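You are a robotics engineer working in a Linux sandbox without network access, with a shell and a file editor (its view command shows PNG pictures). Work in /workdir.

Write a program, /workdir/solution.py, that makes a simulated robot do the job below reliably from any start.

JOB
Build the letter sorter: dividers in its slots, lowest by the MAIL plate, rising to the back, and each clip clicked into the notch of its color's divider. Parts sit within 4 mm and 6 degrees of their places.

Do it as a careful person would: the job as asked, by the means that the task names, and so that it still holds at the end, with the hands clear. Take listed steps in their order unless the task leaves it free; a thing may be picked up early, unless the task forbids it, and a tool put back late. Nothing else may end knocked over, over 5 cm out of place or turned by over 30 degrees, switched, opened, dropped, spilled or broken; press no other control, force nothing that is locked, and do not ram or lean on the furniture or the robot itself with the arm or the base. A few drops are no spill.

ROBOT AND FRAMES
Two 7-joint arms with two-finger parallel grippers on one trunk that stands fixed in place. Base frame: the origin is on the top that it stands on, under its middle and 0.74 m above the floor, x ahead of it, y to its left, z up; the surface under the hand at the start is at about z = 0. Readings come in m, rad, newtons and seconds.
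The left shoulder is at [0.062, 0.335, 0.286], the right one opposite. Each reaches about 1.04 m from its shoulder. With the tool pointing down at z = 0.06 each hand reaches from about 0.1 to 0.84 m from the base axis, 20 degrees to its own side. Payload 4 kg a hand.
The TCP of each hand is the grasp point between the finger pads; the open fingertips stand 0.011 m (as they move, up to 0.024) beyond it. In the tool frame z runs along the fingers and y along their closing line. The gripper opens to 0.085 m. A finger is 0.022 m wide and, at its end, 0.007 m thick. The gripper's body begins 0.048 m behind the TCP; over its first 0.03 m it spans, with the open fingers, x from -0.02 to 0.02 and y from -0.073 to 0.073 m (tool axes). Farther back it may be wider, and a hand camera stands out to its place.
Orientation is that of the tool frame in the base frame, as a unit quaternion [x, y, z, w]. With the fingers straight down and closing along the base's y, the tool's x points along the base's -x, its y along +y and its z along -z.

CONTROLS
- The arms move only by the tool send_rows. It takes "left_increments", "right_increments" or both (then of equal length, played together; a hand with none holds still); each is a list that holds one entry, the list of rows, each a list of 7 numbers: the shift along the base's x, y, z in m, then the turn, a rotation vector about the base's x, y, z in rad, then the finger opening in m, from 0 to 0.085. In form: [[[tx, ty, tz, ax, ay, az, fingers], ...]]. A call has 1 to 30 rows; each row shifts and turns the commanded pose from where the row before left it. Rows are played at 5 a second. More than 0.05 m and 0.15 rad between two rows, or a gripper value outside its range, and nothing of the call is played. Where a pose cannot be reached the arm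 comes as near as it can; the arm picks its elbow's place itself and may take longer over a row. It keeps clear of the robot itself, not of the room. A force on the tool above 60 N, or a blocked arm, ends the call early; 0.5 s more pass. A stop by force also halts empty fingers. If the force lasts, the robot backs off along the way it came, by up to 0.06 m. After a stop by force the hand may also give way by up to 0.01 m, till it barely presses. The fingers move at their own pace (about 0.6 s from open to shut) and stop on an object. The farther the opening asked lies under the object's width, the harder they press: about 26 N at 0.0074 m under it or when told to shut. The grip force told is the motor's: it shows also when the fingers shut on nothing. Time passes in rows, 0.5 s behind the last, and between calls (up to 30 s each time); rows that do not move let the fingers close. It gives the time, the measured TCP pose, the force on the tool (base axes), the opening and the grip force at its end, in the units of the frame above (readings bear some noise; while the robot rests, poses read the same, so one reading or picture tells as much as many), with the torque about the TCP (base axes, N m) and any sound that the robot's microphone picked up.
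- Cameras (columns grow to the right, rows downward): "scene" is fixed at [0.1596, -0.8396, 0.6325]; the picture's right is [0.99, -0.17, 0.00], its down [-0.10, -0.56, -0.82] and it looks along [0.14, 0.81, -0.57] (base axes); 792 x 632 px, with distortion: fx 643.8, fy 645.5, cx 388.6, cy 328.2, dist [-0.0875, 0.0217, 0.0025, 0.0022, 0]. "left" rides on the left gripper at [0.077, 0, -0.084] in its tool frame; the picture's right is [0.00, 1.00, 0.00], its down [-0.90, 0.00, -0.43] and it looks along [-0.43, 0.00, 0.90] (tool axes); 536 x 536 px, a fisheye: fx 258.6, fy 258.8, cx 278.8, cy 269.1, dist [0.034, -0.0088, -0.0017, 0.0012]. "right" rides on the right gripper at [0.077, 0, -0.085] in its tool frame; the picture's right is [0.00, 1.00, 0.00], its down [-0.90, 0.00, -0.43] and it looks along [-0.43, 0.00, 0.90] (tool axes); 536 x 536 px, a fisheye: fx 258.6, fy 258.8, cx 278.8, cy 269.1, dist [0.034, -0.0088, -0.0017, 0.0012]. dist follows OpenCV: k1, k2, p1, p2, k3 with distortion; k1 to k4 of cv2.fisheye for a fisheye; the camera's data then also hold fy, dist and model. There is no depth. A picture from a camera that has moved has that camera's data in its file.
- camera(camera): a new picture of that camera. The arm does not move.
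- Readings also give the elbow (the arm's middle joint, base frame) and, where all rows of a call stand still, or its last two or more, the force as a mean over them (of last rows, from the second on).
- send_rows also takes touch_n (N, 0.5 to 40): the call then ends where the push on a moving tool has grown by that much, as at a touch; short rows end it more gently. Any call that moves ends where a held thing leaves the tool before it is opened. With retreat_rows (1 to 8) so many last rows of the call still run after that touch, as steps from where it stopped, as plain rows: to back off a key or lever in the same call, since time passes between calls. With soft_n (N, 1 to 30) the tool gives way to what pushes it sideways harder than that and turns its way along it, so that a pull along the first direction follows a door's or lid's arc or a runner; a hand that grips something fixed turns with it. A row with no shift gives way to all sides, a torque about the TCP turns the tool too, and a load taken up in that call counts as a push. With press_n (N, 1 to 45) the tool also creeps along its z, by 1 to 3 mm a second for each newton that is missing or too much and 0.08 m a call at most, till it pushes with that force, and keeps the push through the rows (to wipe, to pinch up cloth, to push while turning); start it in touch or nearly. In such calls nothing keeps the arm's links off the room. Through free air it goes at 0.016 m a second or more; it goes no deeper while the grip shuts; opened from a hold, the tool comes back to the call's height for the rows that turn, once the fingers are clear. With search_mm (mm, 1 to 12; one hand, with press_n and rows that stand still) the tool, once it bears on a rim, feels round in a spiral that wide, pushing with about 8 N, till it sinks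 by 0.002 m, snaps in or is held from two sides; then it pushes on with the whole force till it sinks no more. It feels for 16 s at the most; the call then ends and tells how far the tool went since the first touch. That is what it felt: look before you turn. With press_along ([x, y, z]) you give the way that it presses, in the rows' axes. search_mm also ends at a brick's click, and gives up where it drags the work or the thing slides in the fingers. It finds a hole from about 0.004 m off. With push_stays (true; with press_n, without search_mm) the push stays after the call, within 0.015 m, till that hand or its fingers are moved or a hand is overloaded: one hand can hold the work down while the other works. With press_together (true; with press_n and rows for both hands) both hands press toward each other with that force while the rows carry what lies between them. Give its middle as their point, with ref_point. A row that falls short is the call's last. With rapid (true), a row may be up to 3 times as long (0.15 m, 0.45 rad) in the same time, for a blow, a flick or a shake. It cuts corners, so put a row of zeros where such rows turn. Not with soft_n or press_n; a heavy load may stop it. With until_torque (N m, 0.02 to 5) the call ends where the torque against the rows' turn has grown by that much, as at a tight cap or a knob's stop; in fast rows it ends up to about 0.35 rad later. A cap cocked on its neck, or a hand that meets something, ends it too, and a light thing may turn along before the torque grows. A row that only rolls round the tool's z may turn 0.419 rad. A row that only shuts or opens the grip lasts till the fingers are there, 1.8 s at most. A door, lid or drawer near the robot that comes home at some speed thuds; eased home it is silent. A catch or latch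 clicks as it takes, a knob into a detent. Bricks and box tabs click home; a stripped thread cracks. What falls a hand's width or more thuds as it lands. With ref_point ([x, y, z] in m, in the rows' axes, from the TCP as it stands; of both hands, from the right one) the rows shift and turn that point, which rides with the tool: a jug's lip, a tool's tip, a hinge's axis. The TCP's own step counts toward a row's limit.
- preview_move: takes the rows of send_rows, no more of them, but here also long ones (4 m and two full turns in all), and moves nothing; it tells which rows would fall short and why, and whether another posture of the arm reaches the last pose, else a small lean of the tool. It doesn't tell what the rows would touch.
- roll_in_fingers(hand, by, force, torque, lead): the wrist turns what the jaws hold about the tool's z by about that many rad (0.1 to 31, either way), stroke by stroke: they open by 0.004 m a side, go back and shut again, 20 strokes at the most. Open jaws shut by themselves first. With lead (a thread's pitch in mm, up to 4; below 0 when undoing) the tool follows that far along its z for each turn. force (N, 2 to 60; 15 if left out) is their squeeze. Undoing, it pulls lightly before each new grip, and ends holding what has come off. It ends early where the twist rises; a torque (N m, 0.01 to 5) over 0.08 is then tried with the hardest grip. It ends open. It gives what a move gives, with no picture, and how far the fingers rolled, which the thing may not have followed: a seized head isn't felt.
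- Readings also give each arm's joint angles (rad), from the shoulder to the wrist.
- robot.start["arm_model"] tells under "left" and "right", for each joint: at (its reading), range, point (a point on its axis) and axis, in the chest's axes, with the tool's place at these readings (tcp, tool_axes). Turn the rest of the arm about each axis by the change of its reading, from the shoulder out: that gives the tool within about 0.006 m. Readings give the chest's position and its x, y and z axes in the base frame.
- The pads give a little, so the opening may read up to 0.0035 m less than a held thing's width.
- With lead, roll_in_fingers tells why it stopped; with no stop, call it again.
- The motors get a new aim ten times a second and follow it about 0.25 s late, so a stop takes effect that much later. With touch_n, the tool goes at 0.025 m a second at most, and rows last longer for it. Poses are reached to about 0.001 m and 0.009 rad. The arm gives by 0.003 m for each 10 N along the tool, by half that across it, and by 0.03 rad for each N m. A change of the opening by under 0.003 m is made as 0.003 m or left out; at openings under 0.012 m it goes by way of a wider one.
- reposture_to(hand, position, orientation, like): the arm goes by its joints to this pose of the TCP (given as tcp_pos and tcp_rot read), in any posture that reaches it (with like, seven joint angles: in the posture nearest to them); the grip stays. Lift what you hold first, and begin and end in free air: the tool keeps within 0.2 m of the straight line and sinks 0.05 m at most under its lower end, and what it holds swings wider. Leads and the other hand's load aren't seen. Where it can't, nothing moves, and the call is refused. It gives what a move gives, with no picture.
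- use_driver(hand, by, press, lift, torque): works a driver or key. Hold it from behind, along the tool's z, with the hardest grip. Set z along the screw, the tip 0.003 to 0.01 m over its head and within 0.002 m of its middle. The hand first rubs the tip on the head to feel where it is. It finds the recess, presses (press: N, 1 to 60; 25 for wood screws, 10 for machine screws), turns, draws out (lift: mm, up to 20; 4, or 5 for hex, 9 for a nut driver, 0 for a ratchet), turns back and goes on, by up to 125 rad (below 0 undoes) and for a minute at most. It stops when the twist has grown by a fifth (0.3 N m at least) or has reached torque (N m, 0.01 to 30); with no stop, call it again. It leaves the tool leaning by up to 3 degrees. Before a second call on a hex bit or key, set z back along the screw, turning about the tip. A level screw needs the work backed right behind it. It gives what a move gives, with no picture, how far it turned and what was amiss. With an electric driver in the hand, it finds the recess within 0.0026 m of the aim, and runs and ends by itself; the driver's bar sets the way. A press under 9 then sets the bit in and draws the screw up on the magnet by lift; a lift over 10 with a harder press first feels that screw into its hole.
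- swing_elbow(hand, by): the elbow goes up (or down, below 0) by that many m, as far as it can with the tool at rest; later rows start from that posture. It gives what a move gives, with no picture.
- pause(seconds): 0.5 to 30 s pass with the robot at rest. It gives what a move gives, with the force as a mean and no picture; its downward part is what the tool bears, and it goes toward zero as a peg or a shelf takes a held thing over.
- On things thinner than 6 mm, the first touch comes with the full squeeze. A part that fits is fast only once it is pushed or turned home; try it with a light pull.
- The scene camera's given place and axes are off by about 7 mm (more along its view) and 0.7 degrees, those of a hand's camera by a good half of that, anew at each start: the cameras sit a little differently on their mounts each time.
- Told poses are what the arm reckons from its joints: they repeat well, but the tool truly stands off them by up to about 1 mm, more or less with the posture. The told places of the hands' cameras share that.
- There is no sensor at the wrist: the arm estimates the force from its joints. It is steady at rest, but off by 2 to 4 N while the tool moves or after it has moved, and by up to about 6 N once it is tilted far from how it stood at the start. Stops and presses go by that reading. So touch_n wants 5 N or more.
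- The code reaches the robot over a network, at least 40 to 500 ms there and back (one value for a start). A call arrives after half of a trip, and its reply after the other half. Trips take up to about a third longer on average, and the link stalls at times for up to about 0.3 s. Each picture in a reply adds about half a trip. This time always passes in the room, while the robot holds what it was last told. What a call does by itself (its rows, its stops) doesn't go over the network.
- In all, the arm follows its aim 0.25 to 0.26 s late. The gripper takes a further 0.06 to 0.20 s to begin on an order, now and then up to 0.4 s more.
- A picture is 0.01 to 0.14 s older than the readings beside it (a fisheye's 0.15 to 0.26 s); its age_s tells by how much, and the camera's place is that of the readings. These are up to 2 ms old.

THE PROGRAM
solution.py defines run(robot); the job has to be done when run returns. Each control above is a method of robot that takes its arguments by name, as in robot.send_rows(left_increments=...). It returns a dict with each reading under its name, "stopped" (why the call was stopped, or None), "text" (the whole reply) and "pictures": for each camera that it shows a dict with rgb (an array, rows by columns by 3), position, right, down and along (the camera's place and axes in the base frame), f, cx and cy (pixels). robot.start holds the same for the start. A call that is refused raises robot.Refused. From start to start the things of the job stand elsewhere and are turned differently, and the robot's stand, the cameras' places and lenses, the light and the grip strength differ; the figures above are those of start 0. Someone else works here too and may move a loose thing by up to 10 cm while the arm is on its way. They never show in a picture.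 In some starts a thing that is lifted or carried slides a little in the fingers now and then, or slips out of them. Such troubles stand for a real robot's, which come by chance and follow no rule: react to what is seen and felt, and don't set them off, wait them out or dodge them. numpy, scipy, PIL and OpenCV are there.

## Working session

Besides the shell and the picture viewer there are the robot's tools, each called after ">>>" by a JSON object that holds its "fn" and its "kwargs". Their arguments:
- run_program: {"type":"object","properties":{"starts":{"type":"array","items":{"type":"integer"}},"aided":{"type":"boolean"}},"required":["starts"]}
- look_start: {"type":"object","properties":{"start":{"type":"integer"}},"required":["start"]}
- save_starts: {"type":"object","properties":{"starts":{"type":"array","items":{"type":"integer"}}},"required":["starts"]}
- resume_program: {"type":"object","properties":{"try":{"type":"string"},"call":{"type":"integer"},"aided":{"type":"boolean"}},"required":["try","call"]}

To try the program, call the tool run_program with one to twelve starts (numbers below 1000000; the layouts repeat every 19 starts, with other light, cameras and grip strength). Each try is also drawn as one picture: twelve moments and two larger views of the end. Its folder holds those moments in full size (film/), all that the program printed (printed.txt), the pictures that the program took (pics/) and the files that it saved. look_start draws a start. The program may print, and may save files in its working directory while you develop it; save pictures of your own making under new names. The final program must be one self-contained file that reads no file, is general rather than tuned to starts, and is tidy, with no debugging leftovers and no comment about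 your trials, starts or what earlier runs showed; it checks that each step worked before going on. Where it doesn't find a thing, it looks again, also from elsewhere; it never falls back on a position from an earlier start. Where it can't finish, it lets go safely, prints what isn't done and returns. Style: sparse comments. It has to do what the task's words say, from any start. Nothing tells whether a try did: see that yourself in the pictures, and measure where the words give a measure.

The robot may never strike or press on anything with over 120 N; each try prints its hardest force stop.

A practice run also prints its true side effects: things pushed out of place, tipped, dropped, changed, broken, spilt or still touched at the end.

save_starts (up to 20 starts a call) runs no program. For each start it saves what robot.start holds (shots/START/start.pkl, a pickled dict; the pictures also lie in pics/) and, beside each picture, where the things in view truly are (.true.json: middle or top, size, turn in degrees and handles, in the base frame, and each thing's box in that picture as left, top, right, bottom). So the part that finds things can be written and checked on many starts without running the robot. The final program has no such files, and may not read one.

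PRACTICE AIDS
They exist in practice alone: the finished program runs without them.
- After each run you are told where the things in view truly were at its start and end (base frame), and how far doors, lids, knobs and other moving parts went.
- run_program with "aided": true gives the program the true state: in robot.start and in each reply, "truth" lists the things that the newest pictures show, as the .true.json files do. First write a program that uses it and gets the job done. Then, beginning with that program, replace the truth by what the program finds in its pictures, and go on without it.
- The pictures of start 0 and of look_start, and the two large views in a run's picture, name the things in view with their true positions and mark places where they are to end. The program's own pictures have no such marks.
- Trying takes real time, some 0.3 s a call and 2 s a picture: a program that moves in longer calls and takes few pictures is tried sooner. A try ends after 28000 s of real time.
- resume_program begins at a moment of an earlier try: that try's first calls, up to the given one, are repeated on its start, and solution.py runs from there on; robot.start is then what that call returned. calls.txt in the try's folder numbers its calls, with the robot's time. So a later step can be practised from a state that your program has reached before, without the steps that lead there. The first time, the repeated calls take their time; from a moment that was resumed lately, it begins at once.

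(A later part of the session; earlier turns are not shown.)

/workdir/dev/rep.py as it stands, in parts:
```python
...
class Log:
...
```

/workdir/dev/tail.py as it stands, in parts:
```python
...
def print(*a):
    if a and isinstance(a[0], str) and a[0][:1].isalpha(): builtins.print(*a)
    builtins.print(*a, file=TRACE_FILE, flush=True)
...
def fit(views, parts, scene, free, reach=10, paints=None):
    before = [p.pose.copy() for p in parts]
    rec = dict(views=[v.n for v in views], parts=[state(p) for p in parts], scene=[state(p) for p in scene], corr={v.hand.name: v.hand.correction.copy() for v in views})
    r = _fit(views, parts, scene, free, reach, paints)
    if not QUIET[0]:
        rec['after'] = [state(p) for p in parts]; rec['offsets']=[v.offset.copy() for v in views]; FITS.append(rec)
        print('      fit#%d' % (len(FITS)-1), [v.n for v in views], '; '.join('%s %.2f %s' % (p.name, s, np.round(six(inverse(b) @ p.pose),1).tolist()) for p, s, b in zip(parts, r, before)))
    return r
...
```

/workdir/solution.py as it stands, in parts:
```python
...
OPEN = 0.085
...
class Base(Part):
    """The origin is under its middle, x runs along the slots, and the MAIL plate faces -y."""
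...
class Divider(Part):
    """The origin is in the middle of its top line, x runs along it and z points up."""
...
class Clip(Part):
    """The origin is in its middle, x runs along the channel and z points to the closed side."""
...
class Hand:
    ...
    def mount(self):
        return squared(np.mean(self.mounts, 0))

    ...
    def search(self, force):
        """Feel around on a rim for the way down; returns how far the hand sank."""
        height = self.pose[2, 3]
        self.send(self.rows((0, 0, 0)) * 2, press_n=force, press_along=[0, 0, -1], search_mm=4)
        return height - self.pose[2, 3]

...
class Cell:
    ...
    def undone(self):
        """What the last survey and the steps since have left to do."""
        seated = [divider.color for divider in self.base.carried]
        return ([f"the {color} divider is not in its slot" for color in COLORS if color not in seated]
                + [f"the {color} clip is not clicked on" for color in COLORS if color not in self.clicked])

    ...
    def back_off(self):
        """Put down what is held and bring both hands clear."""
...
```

```bash
cd /workdir && cat dev/mkres.py; grep -n "" runs/028_start9/calls.txt | sed -n 1,5p; wc -l runs/028_start{3,7,9}/calls.txt
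```

```text
# usage: mkres.py RUN FIT HAND|- body.py   -> solution.py that restores the state of that fit
import sys, base64, subprocess
exec(open('/workdir/dev/rep.py').read())
L=Log(sys.argv[1]); V,P,S=L.fit(int(sys.argv[2]))
st=dict(L.D['start']); st['pictures']={n:{k:v for k,v in p.items() if k!='rgb'} for n,p in st['pictures'].items()}
last={v["hand"]:v for v in L.D["views"][:max([v.n for v in V] or [9999])+1]}
state=dict(start=st,parts=[(type(p).__name__,getattr(p,'color',None),getattr(p,'height',None),p.pose.tolist(),[c.name for c in p.carried]) for p in S],
  corr={n:v['corr'].tolist() for n,v in last.items()},mounts={n:np.array(v['mounts']).tolist() for n,v in last.items()},
  held=None if sys.argv[3]=='-' else (sys.argv[3],P[0].name,(inverse(V[0].tool)@P[0].pose).tolist()))
def plain(x):
    if isinstance(x,dict): return {k:plain(v) for k,v in x.items()}
    if isinstance(x,(list,tuple,np.ndarray)): return [plain(v) for v in x]
    return x.item() if hasattr(x,'item') else x
code='\nSTATE=%r\n'%plain(state)+'''
def restore(robot):
    robot.start=STATE['start']; c=Cell(robot); c.reply=robot.pause(seconds=0.5); by={}
    for kind,color,height,pose,carried in STATE['parts']:
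        pose=np.array(pose); p=Base(pose) if kind=='Base' else Divider(color,height,pose) if kind=='Divider' else Clip(color,pose); p.names=carried; by[p.name]=p
    for p in by.values(): p.carried=[by[n] for n in p.names]
    c.base=by['base']; c.front=-c.base.pose[:3,1]; c.dividers={d.color:d for d in sorted([p for p in by.values() if isinstance(p,Divider)],key=lambda d:d.height)}; c.heights={k:d.height for k,d in c.dividers.items()}; c.clips={p.color:p for p in by.values() if isinstance(p,Clip)}
    for h in c.hands:
        h.correction=np.array(STATE['corr'][h.name]); h.mounts=list(np.array(STATE['mounts'][h.name])); h.opening=OPEN if h.width>0.08 else h.width
        if STATE['held'] and STATE['held'][0]==h.name:
            h.held=by[STATE['held'][1]]; h.hold=np.array(STATE['held'][2]); h.opening=0.0; h.grasp=Grasp(inverse(h.hold),h.width,0); h.origin=h.pose
    return c
'''
src=''.join(open(f).read() for f in sorted(glob.glob('/workdir/src/*.py')))+open('/workdir/dev/tail.py').read()
open('/workdir/solution.py','w').write(src+code+open(sys.argv[4]).read())
1:1 7.0 s reposture_to
2:2 12.5 s reposture_to
3:3 13.6 s pause
4:4 13.7 s camera
5:5 16.1 s reposture_to
  851 runs/028_start3/calls.txt
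  611 runs/028_start7/calls.txt
  722 runs/028_start9/calls.txt
 2184 total
```

```bash
cd /workdir && grep -n "look_for_clip\|is_under" src/*.py && for r in 028_start3 028_start7 028_start9; do echo $r; grep -n "SLIP" runs/$r/trace.txt | cut -c1-120; done; awk '$2>1138 && $2<1146' runs/028_start3/calls.txt | head -12; echo; awk '$2>908 && $2<920' runs/028_start7/calls.txt; echo; awk '$2>795 && $2<812' runs/028_start9/calls.txt; cat dev/rep.py | head -50
```

```text
src/3_parts.py:91:    def is_under(self, part):
src/7_job.py:76:                self.look_for_clip(views, color)
src/7_job.py:79:    def look_for_clip(self, views, color):
src/7_job.py:82:        if clip and self.base.is_under(clip):
src/7_job.py:307:        self.look_for_clip(self.overview(holder.other, carry(base.pose, BASE_EYES)[:, :2], self.setbacks), clip.color)
src/7_job.py:379:        if self.base.is_under(clip) and not Planner(self, clip).plans_for_seat(divider, 0):
028_start3
162:       SLIP at 633.5 red clip tcp [216.  28. 135.] from [ 167. -135.   35.] None []
301:       SLIP at 1143.2 green clip tcp [257.  -1. 160.] from [ 165. -173.   36.] None []
028_start7
229:       SLIP at 913.5 yellow clip tcp [204. 137. 147.] from [ 243. -281.   34.] None []
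028_start9
200:       SLIP at 800.6 yellow clip tcp [255.  33. 146.] from [ 286. -261.   36.] None []
577 1140.4 s send_rows
578 1143.2 s send_rows
579 1144.2 s send_rows

441 910.6 s send_rows
442 913.5 s send_rows
443 914.7 s send_rows
444 917.9 s reposture_to

392 797.8 s send_rows
393 800.6 s send_rows
394 802.0 s send_rows
395 810.5 s reposture_to
exec(open('/workdir/dev/off.py').read())
class Log:
    def __init__(s, run):
        s.dir = run if os.path.isdir(run) else glob.glob('/workdir/runs/%s' % run)[0]
        s.D = D = pickle.load(open(s.dir + '/log.pkl', 'rb'))
        s.robot = FakeRobot(); s.robot.start = D['start']
        s.cell = Cell(s.robot); s.H = {h.name: h for h in s.cell.hands}; s.cache = {}
        s.files = [f for f in sorted(glob.glob(s.dir + '/pics/*.png'), key=lambda f: int(os.path.basename(f).split('_')[0])) if not os.path.basename(f).startswith('000')]
    def view(s, n, corr=True):
        v = s.D['views'][n]; h = s.H[v['hand']]
        s.cell.reply = v['reply']; h.mounts = list(v['mounts'])
        if corr: h.correction = v['corr'].copy()
        if n not in s.cache:
            pic = dict(v['pic'])
            if 'rgb' not in pic: pic['rgb'] = cv2.imread(s.files[v.get('k', n)])[..., ::-1]
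            s.cache[n] = View(pic, h); s.cache[n].n = n
        return s.cache[n]
    def make(s, states):
        out = []
        for kind, color, height, pose, carried in states:
            p = Base(pose.copy()) if kind == 'Base' else Divider(color, height, pose.copy()) if kind == 'Divider' else Clip(color, pose.copy())
            p.names = carried; out.append(p)
        by = {p.name: p for p in out}
        for p in out:
            for n in p.names:
                if n in by: p.carried.append(by[n])
        return by
    def fit(s, k, after=True):
        F = s.D['fits'][k]; V = [s.view(n) for n in F['views']]
        for v, o in zip(V, F['offsets']): v.offset = o.copy() if after else np.eye(4); v.hand.correction = F['corr'][v.hand.name].copy()
        names = [p for p in s.make(F['parts'])]
        allst = {n: st for n, st in zip(s.make(F['scene']), F['scene'])}
        allst.update(zip(names, F['after'] if after else F['parts']))
        by = s.make(list(allst.values()))
        return V, [by[n] for n in names], list(by.values())
    def show(s, ks, out, zoom=3, size=600, cols=3):
        ims = []
        for k in ks:
            V, P, S = s.fit(k)
            for v in V:
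                im = np.ascontiguousarray(draw(v, P, S, zoom, size)); cv2.putText(im, 'fit %d view %d' % (k, v.n), (5, 20), 0, 0.6, (255, 0, 0), 2); ims.append(im)
        save(ims, out, cols)
def save(ims, out, cols=3):
    h, w = max(i.shape[0] for i in ims), max(i.shape[1] for i in ims)
    ims = [np.pad(i, ((0, h - i.shape[0]), (0, w - i.shape[1]), (0, 0))) for i in ims]
    ims += [np.zeros_like(ims[0])] * (-len(ims) % cols)
    cv2.imwrite('/workdir/tmp/' + out, np.vstack([np.hstack(ims[i:i + cols]) for i in range(0, len(ims), cols)])[..., ::-1])
def surveyed(L, first, last, k):
    """cell with the scene of fit k and a survey made of views first..last"""
    c=L.cell; V0,P,S=L.fit(k); by={p.name:p for p in S}
```

```bash
cd /workdir && cat > dev/mkres2.py <<'EOF'
# usage: mkres2.py RUN:TRACELINE ...  -> solution.py that restores the state before that line, chosen by time
import sys, re
exec(open('/workdir/dev/rep.py').read())
def plain(x):
    if isinstance(x,dict): return {k:plain(v) for k,v in x.items()}
    if isinstance(x,(list,tuple,np.ndarray)): return [plain(v) for v in x]
    return x.item() if hasattr(x,'item') else x
states={}
for arg in sys.argv[1:]:
    run,line=arg.split(':'); tr=open(f'/workdir/runs/{run}/trace.txt').read().split('\n')[:int(line)]
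    k=max(int(m) for l in tr for m in re.findall(r'fit#(\d+)',l)); m=re.search(r'SLIP at (\S+) (\w+ \w+)',tr[-1]); t=float(m.group(1))
    L=Log(run); V,P,S=L.fit(k)
    st=dict(L.D['start']); st['pictures']={n:{k:v for k,v in p.items() if k!='rgb'} for n,p in st['pictures'].items()}; st.pop('truth',None)
    last={v["hand"]:v for v in L.D["views"][:max(v.n for v in V)+1]}
    states[t]=dict(start=st,goal=m.group(2),parts=[(type(p).__name__,getattr(p,'color',None),getattr(p,'height',None),p.pose.tolist(),[c.name for c in p.carried]) for p in S],
      corr={n:v['corr'].tolist() for n,v in last.items()},mounts={n:np.array(v['mounts']).tolist() for n,v in last.items()})
    print(run,k,t,m.group(2),[(p.name,[c.name for c in p.carried]) for p in S])
code='\nSTATES=%r\n'%plain(states)+'''
PATIENCE = 4
_Cell = Cell
def restored(robot):
    STATE = STATES[min(STATES, key=lambda t: abs(t - robot.start['t']))]
    robot.start=STATE['start']; c=_Cell(robot); c.reply=robot.pause(seconds=0.5); by={}
    for kind,color,height,pose,carried in STATE['parts']:
        pose=np.array(pose); p=Base(pose) if kind=='Base' else Divider(color,height,pose) if kind=='Divider' else Clip(color,pose); p.names=carried; by[p.name]=p
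    for p in by.values(): p.carried=[by[n] for n in p.names]
    c.base=by['base']; c.front=-c.base.pose[:3,1]; c.dividers={d.color:d for d in sorted([p for p in by.values() if isinstance(p,Divider)],key=lambda d:d.height)}; c.heights={k:d.height for k,d in c.dividers.items()}; c.clips={p.color:p for p in by.values() if isinstance(p,Clip)}
    c.clicked={k.color for d in c.base.carried for k in d.carried}
    for h in c.hands:
        h.correction=np.array(STATE['corr'][h.name]); h.mounts=list(np.array(STATE['mounts'][h.name])); h.opening=OPEN if h.width>0.08 else h.width
    color=STATE['goal'].split()[0]; mount=c.mount_clip; undone=c.undone
    c.mount_clip=lambda clip, divider: clip.color==color and mount(clip, divider)
    c.undone=lambda: [] if color in c.clicked and len(c.base.carried)==4 else undone()
    c.back_off()
    return c
_run3 = run
def run(robot):
    global Cell
    _init = restored(robot)
    class Cell(_Cell):
        def __new__(cls, robot): return _init
    _run3(robot)
'''
src=''.join(open(f).read() for f in sorted(glob.glob('/workdir/src/*.py')))+open('/workdir/dev/tail.py').read()
open('/workdir/solution.py','w').write(src+code)
EOF
python dev/mkres2.py 028_start3:301 028_start7:229 028_start9:200 && python -c "import runpy; runpy.run_path('solution.py')" && free -m
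```

```text
028_start3 93 1143.2 green clip [('base', ['red divider', 'yellow divider', 'green divider', 'blue divider']), ('red divider', ['red clip']), ('yellow divider', ['yellow clip']), ('green divider', []), ('blue divider', []), ('red clip', []), ('yellow clip', []), ('green clip', []), ('blue clip', [])]
028_start7 76 913.5 yellow clip [('base', ['red divider', 'yellow divider', 'green divider', 'blue divider']), ('red divider', ['red clip']), ('yellow divider', []), ('green divider', []), ('blue divider', []), ('red clip', []), ('yellow clip', []), ('green clip', []), ('blue clip', [])]
028_start9 64 800.6 yellow clip [('base', ['red divider', 'yellow divider', 'green divider', 'blue divider']), ('red divider', ['red clip']), ('yellow divider', []), ('green divider', []), ('blue divider', []), ('red clip', []), ('yellow clip', []), ('green clip', []), ('blue clip', [])]
               total        used        free      shared  buff/cache   available
Mem:            3984         390        3494          13         338        3594
Swap:              0           0           0
```

```bash
cd /workdir && sed -i 's/^    c.back_off()$/    c.cell=c; c.back_off()/' dev/mkres2.py && python dev/mkres2.py 028_start3:301 028_start7:229 028_start9:200 >/dev/null && tail -12 solution.py | cut -c1-150
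```

```text
    color=STATE['goal'].split()[0]; mount=c.mount_clip; undone=c.undone
    c.mount_clip=lambda clip, divider: clip.color==color and mount(clip, divider)
    c.undone=lambda: [] if color in c.clicked and len(c.base.carried)==4 else undone()
    c.cell=c; c.back_off()
    return c
_run3 = run
def run(robot):
    global Cell
    _init = restored(robot)
    class Cell(_Cell):
        def __new__(cls, robot): return _init
    _run3(robot)
```

>>> {"fn": "resume_program", "kwargs": {"try": "028_start9", "call": 393, "aided": true}}

```text
start 9: the program ran to its end; ended at 1203 s after 194 calls; force stops 0; side effects: none; picture: runs/029_start9/film.png
truly, at the start (base frame, m): red striped divider middle [0.264, -0.111, 0.038], turned -85.0 degrees; yellow striped divider middle [0.215, 0.305, 0.046], turned -90.0 degrees; green striped divider middle [0.275, 0.305, 0.054], turned -90.0 degrees; blue striped divider middle [0.324, -0.105, 0.062], turned -85.0 degrees; red label clip middle [0.351, -0.299, 0.007], turned 33.0 degrees; yellow label clip middle [0.287, -0.262, 0.013], turned -107.0 degrees; green label clip middle [0.251, -0.326, 0.007], turned -11.0 degrees; blue label clip middle [0.226, -0.27, 0.013], turned -100.0 degrees; button of the rear black pen middle [0.467, -0.334, 0.121], slid to -0.0 (shut 0.0, open 0.006); teal marker cap middle [0.447, -0.328, 0.117], turned -164.0 degrees; button of the blue pen middle [0.473, -0.374, 0.121], slid to -0.0 (shut 0.0, open 0.006); button of the front black pen middle [0.402, -0.379, 0.127], slid to -0.0 (shut 0.0, open 0.006); green highlighter cap middle [0.411, -0.345, 0.107], turned -163.0 degrees; button of the side black pen middle [0.447, -0.397, 0.12], slid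 to -0.0 (shut 0.0, open 0.006); black pen middle [0.419, -0.354, 0.063], turned 170.0 degrees; black pen middle [0.447, -0.364, 0.06], turned 144.0 degrees
truly, at the end (base frame, m): red striped divider middle [0.22, 0.091, 0.042], turned -90.0 degrees; yellow striped divider middle [0.248, 0.091, 0.05], turned 90.0 degrees; green striped divider middle [0.276, 0.09, 0.058], turned -90.0 degrees; blue striped divider middle [0.304, 0.09, 0.066], turned -90.0 degrees; red label clip middle [0.22, 0.091, 0.069], turned 90.0 degrees; yellow label clip middle [0.248, 0.091, 0.085], turned -90.0 degrees; green label clip middle [0.251, -0.326, 0.007], turned -11.0 degrees; blue label clip middle [0.226, -0.27, 0.013], turned -100.0 degrees; rose quartz stone middle [0.399, 0.507, 0.063], turned -85.0 degrees; near louvred closet door middle [0.595, 0.729, 0.281], turned to -0.0 degrees (shut 0.0, open 75.0); dried starfish middle [0.334, 0.594, 0.043], turned -42.0 degrees; button of the side black pen middle [0.447, -0.397, 0.12], slid to -0.0 (shut 0.0, open 0.006); navy box lid middle [0.326, 0.566, 0.019], turned -92.0 degrees; button of the front black pen middle [0.402, -0.379, 0.127], slid to -0.0 (shut 0.0, open 0.006); button of the blue pen middle [0.473, -0.374, 0.121], slid to -0.0 (shut 0.0, open 0.006); note sheet middle [0.38, 0.337, 0.0], its own corners [[0.331, 0.413, 0.0], [0.291, 0.321, 0.0], [0.428, 0.261, 0.0], [0.469, 0.352, 0.0]], 100% lying open
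truly, parts that move: button of the rear black pen slides from 0 (shut) to 6 (open) mm: -0 at the start, -0 to -0 on the way, -0 at the end; button of the blue pen slides from 0 (shut) to 6 (open) mm: -0 at the start, -0 to -0 on the way, -0 at the end; button of the front black pen slides from 0 (shut) to 6 (open) mm: -0 at the start, -0 to -0 on the way, -0 at the end; button of the side black pen slides from 0 (shut) to 6 (open) mm: -0 at the start, -0 to -0 on the way, -0 at the end; near louvred closet door turns from 0 (shut) to 75 (open) degrees: -0 at the start, -0 to -0 on the way, -0 at the end
The letter sorter is built.
cpu 58 MB 502
```

```bash
cd /workdir && cut -c1-190 runs/029_start9/trace.txt
```

```text
   802 back_off 
       other posture right [ 0.96  0.05  0.14  1.95 -0.01  1.14  2.32] [ 0.78  0.06 -0.05  1.94  0.    1.14  2.31]
   888 surveyed cpu 16 views..10 corr [[0.5, 2.0, -0.6, 0.2, 0.4, -0.3], [-3.6, 0.1, -2.0, 0.1, 0.5, 0.0]]
        base  [260.7  90.1  -0.2] yaw -90.0 up [ 0. -0.  1.] ['red divider', 'yellow divider', 'green divider', 'blue divider']
        red divider 0.065 [218.6  90.3  73.8] yaw 90.1 up [-0.  0.  1.] ['red clip']
        yellow divider 0.081 [246.8  90.3  89.8] yaw 90.0 up [-0. -0.  1.] []
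        green divider 0.097 [274.8  90.4 105.8] yaw 90.1 up [-0.  0.  1.] []
        blue divider 0.113 [302.6  90.4 121.8] yaw 90.1 up [-0. -0.  1.] []
        red clip  [218.7  90.2  68.3] yaw 90.1 up [-0.  0.  1.] []
        yellow clip  [260.2   6.6  36.5] yaw 90.1 up [-0.  0.  1.] []
        green clip  [ 250.5 -326.7    6.9] yaw 169.3 up [-0. -1. -0.] []
        blue clip  [ 225.4 -270.2   12.8] yaw 79.7 up [-0.  0.  1.] []
   888 mount_clip yellow clip yellow divider
       plans 0 cpu 0.0 []
       plans 0 cpu 0.1 []
       plans 0 cpu 0.0 []
       plans 0 cpu 0.1 []
   888 free_clip yellow clip
       plans 12 cpu 1.2 [(0.83, 'left', [0.0, 9.0, 22.0], 8, [0.16, -0.12, 0.01])]
       plans 79 cpu 0.7 [(1.78, 'right', [-34.0, 0.0, 3.0], 0, [0.25, 0.09, 0.09])]
       plans 4 cpu 0.5 [(1.15, 'left', [0.0, -9.0, 22.0], 8, [0.16, -0.08, 0.01])]
       plans 120 cpu 0.9 [(1.33, 'left', [0.0, 0.0, 3.0], 0, [0.27, 0.09, 0.11])]
      fit#0 [11] yellow divider 0.85 [0.0, -1.0, 0.0, 0.0, 0.0, 0.2]
      fit#1 [11] yellow divider 0.85 [0.0, -1.0, 0.0, 0.0, 0.0, 0.2]
      fit#2 [12] yellow divider 0.83 [0.1, 0.4, 0.0, -0.0, -0.0, 0.0]
      fit#3 [12] yellow divider 0.84 [0.1, 0.4, 0.0, 0.0, -0.0, -0.0]
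       settle [0.3, 0.0, 0.7, -0.2, -0.0, 0.1]
       settle [-0.3, -0.1, 0.1, -0.2, -0.2, 0.1]
       shut to 0.0 reads 3.9 [-1.3, 0.0, 0.7]
       grip left 0.0039 32.0 [-1.3, 0.0, 0.7]
       other posture right [-0.28 -0.03  0.02  1.41  0.03  1.75 -0.3 ] [-0.07 -0.04  0.23  1.42  0.04  1.75 -0.31]
      fit#4 [13, 14, 15, 16] yellow clip 0.19 [-5.1, 0.0, 5.2, -0.0, -1.7, -0.0]
      fit#5 [13, 14, 15, 16] yellow clip 0.07 [0.2, 0.0, 4.3, -0.0, 0.5, -0.0]
      fit#6 [13, 14, 15, 16] yellow clip 0.59 [3.4, 0.1, 0.1, 0.0, 0.0, -2.7]
      fit#7 [13, 14, 15, 16] yellow clip 0.04 [-0.8, -4.4, 0.0, 0.0, -0.0, -0.5]
      fit#8 [13, 14, 15, 16] yellow clip 0.58 [3.4, 0.2, 4.9, -0.0, 13.5, -0.0]
      fit#9 [13, 14, 15, 16] yellow clip 0.06 [0.0, 0.0, -1.5, 0.0, 0.8, 0.0]
      fit#10 [13, 14, 15, 16] yellow clip 0.91 [0.1, 1.3, 0.2, -0.0, 0.0, -1.0]
      fit#11 [13, 14, 15, 16] yellow clip 0.05 [-0.5, -6.1, 0.1, 0.0, -0.0, -0.2]
       plans 6 cpu 2.1 [(0.93, 'right', [0.0, 9.0, 22.0], 8, [0.39, 0.17, 0.01])]
      fit#12 [17] yellow clip 0.78 [0.6, -0.1, -0.0, 0.0, -0.0, -1.3]
      fit#13 [17] yellow clip 0.78 [0.6, -0.1, -0.0, 0.0, 0.0, -1.3]
      fit#14 [18] yellow clip 0.52 [0.6, 0.1, -0.0, -0.0, 0.0, 1.1]
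      fit#15 [18] yellow clip 0.52 [0.6, 0.1, -0.0, -0.0, -0.0, 1.1]
       settle [-0.8, 0.0, 0.1, -0.3, 0.1, -0.1]
       settle [-0.9, -0.0, -0.2, -0.4, 0.1, -0.3]
       shut to 28.0 reads 40.0 [-0.8, 1.1, -1.4]
       grip right 0.04 36.5 [-0.8, 1.1, -1.4]
  1012 set_down right
       low way True z [ 75. 160. 175.] n 24
       settle [-0.0, 0.2, -0.2, 0.1, 0.0, -0.0]
       feel 35.2 of 45.0  
  1030 insert left yellow divider
       low way True z [144. 232. 380.] n 40
      fit#16 [19, 20] base 0.80 [0.1, 0.8, 0.1, -0.0, 0.0, 0.2]; red divider 0.71 [-0.3, -0.8, 0.1, 0.0, -0.0, 0.2]; green divider 0.77 [-0.0, -0.8, 0.1, 0.0, -0.0, 0.2]; blue divider 0.93 [
      fit#17 [19, 20] base 0.80 [0.0, 0.0, -0.1, -0.0, 0.0, 0.0]; red divider 0.73 [-0.0, 0.2, -0.1, 0.1, 0.0, 0.0]; green divider 0.76 [-0.0, -0.1, -0.1, 0.0, -0.0, 0.1]; blue divider 0.92 
      fit#18 [19, 20] yellow divider 0.90 [-0.4, 0.0, -0.3, 0.0, -0.1, 0.0]
       held [34.0, -0.0, 3.3, -180.0, 0.0, 0.5] corr [-3.13, 0.09, -2.01, 0.06, 0.36, 0.24]
      fit#19 [19, 20] base 0.80 [0.1, -0.2, 0.1, -0.0, 0.0, -0.3]; red divider 0.70 [0.1, 0.2, 0.1, 0.0, -0.0, -0.3]; green divider 0.78 [-0.2, 0.2, 0.1, 0.0, -0.0, -0.3]; blue divider 0.93 
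      fit#20 [19, 20] base 0.80 [0.0, 0.0, -0.1, -0.0, 0.0, 0.0]; red divider 0.72 [-0.0, 0.3, -0.1, 0.1, 0.0, 0.0]; green divider 0.75 [-0.0, -0.1, -0.1, 0.0, -0.0, 0.1]; blue divider 0.93 
       settle [-0.5, 0.0, -0.0, 0.0, 0.0, 0.2]
       feel 17.6 of 23.0 off [0.0, 0.2, -0.1] 
      fit#21 [21, 22] yellow divider 0.87 [0.3, -0.0, 0.3, -0.0, 1.1, -0.0]
       in slot True
       plans 18 cpu 0.2 [(0.29, 'right', [0.0, 0.0, 23.0], 0, [0.25, 0.09, 0.08])]
      fit#22 [23] yellow clip 0.72 [0.5, 0.4, -0.1, 0.0, 0.0, -0.5]
      fit#23 [23] yellow clip 0.72 [0.5, 0.4, -0.1, 0.0, 0.0, -0.5]
      fit#24 [24] yellow clip 0.84 [0.1, -0.3, -0.1, 0.0, 0.0, 0.2]
      fit#25 [24] yellow clip 0.84 [0.1, -0.3, -0.1, 0.0, 0.0, 0.2]
       settle [0.3, -0.4, -0.5, -0.3, -0.4, 0.1]
       settle [0.3, 0.2, -0.3, -0.1, 0.1, 0.1]
       shut to 2.0 reads 13.7 [-0.2, 0.8, -1.7]
       grip right 0.0137 35.8 [-0.2, 0.8, -1.7]
  1102 click_on right yellow clip yellow divider
       low way True z [ 81. 161. 176.] n 16
      fit#26 [25] base 0.91 [-0.6, 0.4, 0.4, -0.0, -0.0, 0.2]; red divider 0.54 [0.4, -0.4, 0.4, 0.0, 0.0, 0.2]; green divider 0.81 [0.6, -0.4, 0.4, 0.0, 0.0, 0.2]; blue divider 0.88 [0.7, -
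      fit#27 [25] base 0.91 [0.1, -0.1, 0.1, 0.0, -0.0, 0.1]; red divider 0.52 [-0.2, 0.0, 0.1, -0.0, -0.0, 0.1]; green divider 0.81 [-0.0, -0.0, 0.1, -0.1, -0.0, 0.1]; blue divider 0.88 [0.
      fit#28 [25] yellow clip 0.85 [-0.2, 0.0, -0.2, 0.0, 0.0, 0.0]
       held [-0.5, -0.0, 24.0, -180.0, 0.0, -0.1] corr [0.75, 2.01, -0.56, 0.23, 0.39, -0.36]
      fit#29 [25] base 0.91 [-0.1, 0.1, 0.1, 0.0, -0.0, -0.1]; red divider 0.54 [0.2, -0.1, 0.1, -0.0, 0.0, -0.1]; green divider 0.81 [0.1, -0.1, 0.1, -0.0, 0.0, -0.1]; blue divider 0.88 [0.
      fit#30 [25] base 0.91 [0.1, 0.0, -0.0, 0.0, -0.0, 0.1]; red divider 0.54 [-0.1, -0.0, -0.0, -0.0, -0.0, 0.0]; green divider 0.82 [-0.0, -0.0, -0.0, -0.0, -0.0, 0.1]; blue divider 0.88 
       settle [1.0, 0.2, -0.1, 0.5, -0.2, -0.1]
       feel 16.8 of 21.0 off [-0.5, 0.4, 3.3] 
       press True off [0.3, 1.0, -0.8] [-2.5, -6.9, 23.5]
       press True off [0.3, 1.0, -0.8] [-2.5, -6.9, 23.5]
  1123 back_off 
       other posture left [ 0.79  0.04  0.12  1.96 -0.01  1.14  2.48] [ 0.55  0.04 -0.13  1.96  0.01  1.14  2.46]
  1203 surveyed cpu 12 views..36 corr [[0.7, 2.0, -0.6, 0.2, 0.4, -0.4], [-3.1, 0.1, -2.0, 0.1, 0.4, 0.2]]
        base  [261.1  90.4   0.4] yaw -89.9 up [-0.  0.  1.] ['red divider', 'yellow divider', 'green divider', 'blue divider']
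        red divider 0.065 [219.   90.3  74.4] yaw 90.0 up [ 0. -0.  1.] ['red clip']
        yellow divider 0.081 [247.   90.3  90.4] yaw -89.9 up [-0.  0.  1.] ['yellow clip']
        green divider 0.097 [275.1  90.3 106.5] yaw 90.1 up [ 0. -0.  1.] []
        blue divider 0.113 [302.9  90.3 122.4] yaw 90.1 up [ 0. -0.  1.] []
        red clip  [219.1  90.3  68.9] yaw 90.0 up [ 0. -0.  1.] []
        yellow clip  [247.   90.3  84.9] yaw 90.1 up [ 0. -0.  1.] []
        green clip  [ 250.5 -326.7    7.2] yaw 169.1 up [ 0. -1. -0.] []
        blue clip  [ 225.4 -270.3   12.8] yaw 79.9 up [0. 0. 1.] []
The letter sorter is built.
cpu 58 MB 502
```

>>> {"fn": "resume_program", "kwargs": {"try": "028_start3", "call": 578, "aided": true}}

```text
start 3: the program ran to its end; ended at 2328 s after 502 calls; force stops 0; side effects: none; picture: runs/030_start3/film.png
truly, at the start (base frame, m): red striped divider middle [0.281, -0.176, 0.038], turned -88.0 degrees; yellow striped divider middle [0.208, 0.255, 0.046], turned -85.0 degrees; green striped divider middle [0.268, 0.26, 0.054], turned -85.0 degrees; blue striped divider middle [0.34, -0.173, 0.062], turned -88.0 degrees; red label clip middle [0.33, -0.308, 0.007], turned -108.0 degrees; yellow label clip middle [0.279, -0.375, 0.007], turned -121.0 degrees; green label clip middle [0.207, -0.411, 0.007], turned 53.0 degrees; blue label clip middle [0.207, -0.286, 0.013], turned -63.0 degrees; button of the rear black pen middle [0.467, -0.384, 0.121], slid to -0.0 (shut 0.0, open 0.006); button of the front black pen middle [0.402, -0.429, 0.127], slid to -0.0 (shut 0.0, open 0.006); teal marker cap middle [0.447, -0.378, 0.117], turned -164.0 degrees; button of the blue pen middle [0.473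, -0.424, 0.121], slid to -0.0 (shut 0.0, open 0.006); button of the side black pen middle [0.447, -0.447, 0.12], slid to -0.0 (shut 0.0, open 0.006); green highlighter cap middle [0.411, -0.395, 0.107], turned -163.0 degrees; black pen middle [0.419, -0.404, 0.063], turned 170.0 degrees; black pen middle [0.447, -0.414, 0.06], turned 144.0 degrees
truly, at the end (base frame, m): red striped divider middle [0.22, 0.04, 0.042], turned -90.0 degrees; yellow striped divider middle [0.248, 0.039, 0.05], turned -90.0 degrees; green striped divider middle [0.276, 0.039, 0.058], turned -90.0 degrees; blue striped divider middle [0.304, 0.039, 0.066], turned -90.0 degrees; red label clip middle [0.22, 0.04, 0.069], turned 90.0 degrees; yellow label clip middle [0.248, 0.039, 0.085], turned -90.0 degrees; green label clip middle [0.37, 0.19, 0.013], turned 90.0 degrees; blue label clip middle [0.207, -0.286, 0.013], turned -63.0 degrees; near louvred closet door middle [0.595, 0.679, 0.281], turned to -0.0 degrees (shut 0.0, open 75.0); rose quartz stone middle [0.399, 0.457, 0.063], turned -85.0 degrees; button of the front black pen middle [0.402, -0.429, 0.127], slid to -0.0 (shut 0.0, open 0.006); button of the side black pen middle [0.447, -0.447, 0.12], slid to -0.0 (shut 0.0, open 0.006); dried starfish middle [0.334, 0.544, 0.043], turned -42.0 degrees; navy box lid middle [0.326, 0.516, 0.019], turned -92.0 degrees; button of the blue pen middle [0.473, -0.424, 0.121], slid to -0.0 (shut 0.0, open 0.006); green highlighter cap middle [0.411, -0.395, 0.107], turned -163.0 degrees
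truly, parts that move: button of the rear black pen slides from 0 (shut) to 6 (open) mm: -0 at the start, -0 to -0 on the way, -0 at the end; button of the front black pen slides from 0 (shut) to 6 (open) mm: -0 at the start, -0 to -0 on the way, -0 at the end; button of the blue pen slides from 0 (shut) to 6 (open) mm: -0 at the start, -0 to -0 on the way, -0 at the end; button of the side black pen slides from 0 (shut) to 6 (open) mm: -0 at the start, -0 to -0 on the way, -0 at the end; near louvred closet door turns from 0 (shut) to 75 (open) degrees: -0 at the start, -0 to -0 on the way, -0 at the end
Looking again: the green clip is not where it was.
Looking again: the green clip is not where it was.
Looking again: the green clip is not where it was.
Looking again: the fingers did not close on the green clip.
Looking again: the green clip is the other way round.
Not done: the green clip is not clicked on; the blue clip is not clicked on.
cpu 165 MB 522
```

>>> {"fn": "resume_program", "kwargs": {"try": "028_start7", "call": 442, "aided": true}}

```text
start 7: the program ran to its end; ended at 1378 s after 236 calls; force stops 0; side effects: none; picture: runs/031_start7/film.png
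truly, at the start (base frame, m): red striped divider middle [0.163, -0.037, 0.038], turned -90.0 degrees; yellow striped divider middle [0.163, 0.393, 0.046], turned -92.0 degrees; green striped divider middle [0.222, 0.391, 0.054], turned -92.0 degrees; blue striped divider middle [0.223, -0.037, 0.062], turned -90.0 degrees; red label clip middle [0.28, -0.073, 0.007], turned 16.0 degrees; yellow label clip middle [0.176, -0.203, 0.007], turned 178.0 degrees; green label clip middle [0.28, -0.141, 0.007], turned 89.0 degrees; blue label clip middle [0.206, -0.156, 0.007], turned -176.0 degrees; teal marker cap middle [0.397, -0.228, 0.117], turned -164.0 degrees; button of the rear black pen middle [0.417, -0.234, 0.121], slid to -0.0 (shut 0.0, open 0.006); green highlighter cap middle [0.361, -0.245, 0.107], turned -163.0 degrees; button of the front black pen middle [0.352, -0.279, 0.127], slid to -0.0 (shut 0.0, open 0.006); button of the blue pen middle [0.423, -0.274, 0.121], slid to -0.0 (shut 0.0, open 0.006); bank notice envelope middle [0.491, -0.008, 0.02], turned 179.0 degrees; black pen middle [0.369, -0.254, 0.063], turned 170.0 degrees; button of the side black pen middle [0.397, -0.297, 0.12], slid to -0.0 (shut 0.0, open 0.006)
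truly, at the end (base frame, m): red striped divider middle [0.171, 0.186, 0.042], turned -90.0 degrees; yellow striped divider middle [0.199, 0.187, 0.05], turned 90.0 degrees; green striped divider middle [0.227, 0.187, 0.058], turned -90.0 degrees; blue striped divider middle [0.255, 0.186, 0.066], turned -90.0 degrees; red label clip middle [0.171, 0.186, 0.069], turned -90.0 degrees; yellow label clip middle [0.199, 0.187, 0.085], turned -89.0 degrees; green label clip middle [0.28, -0.141, 0.007], turned 89.0 degrees; blue label clip middle [0.206, -0.156, 0.007], turned -176.0 degrees; rose quartz stone middle [0.348, 0.607, 0.063], turned -85.0 degrees; note sheet middle [0.33, 0.437, 0.0], its own corners [[0.281, 0.513, 0.0], [0.241, 0.421, 0.0], [0.378, 0.361, 0.0], [0.419, 0.453, 0.0]], 100% lying open; near louvred closet door middle [0.545, 0.829, 0.281], turned to -0.0 degrees (shut 0.0, open 75.0); paper shredder middle [0.185, -0.9, 0.173], turned -90.0 degrees; shredder switch middle [0.11, -0.883, 0.352], slid to 0.0 (shut 0.0, open 0.036); phone bill envelope middle [0.559, 0.296, 0.017], turned -3.0 degrees; labelled envelope middle [0.467, 0.627, 0.001], turned -99.0 degrees; rent notice envelope middle [0.557, 0.284, 0.015], turned 0.0 degrees
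truly, parts that move: button of the rear black pen slides from 0 (shut) to 6 (open) mm: -0 at the start, -0 to -0 on the way, -0 at the end; button of the front black pen slides from 0 (shut) to 6 (open) mm: -0 at the start, -0 to -0 on the way, -0 at the end; button of the blue pen slides from 0 (shut) to 6 (open) mm: -0 at the start, -0 to -0 on the way, -0 at the end; button of the side black pen slides from 0 (shut) to 6 (open) mm: -0 at the start, -0 to -0 on the way, -0 at the end; near louvred closet door turns from 0 (shut) to 75 (open) degrees: -0 at the start, -0 to -0 on the way, -0 at the end; shredder switch slides from 0 (shut) to 36 (open) mm: 0 at the start, 0 to 0 on the way, 0 at the end
The letter sorter is built.
cpu 48 MB 503
```

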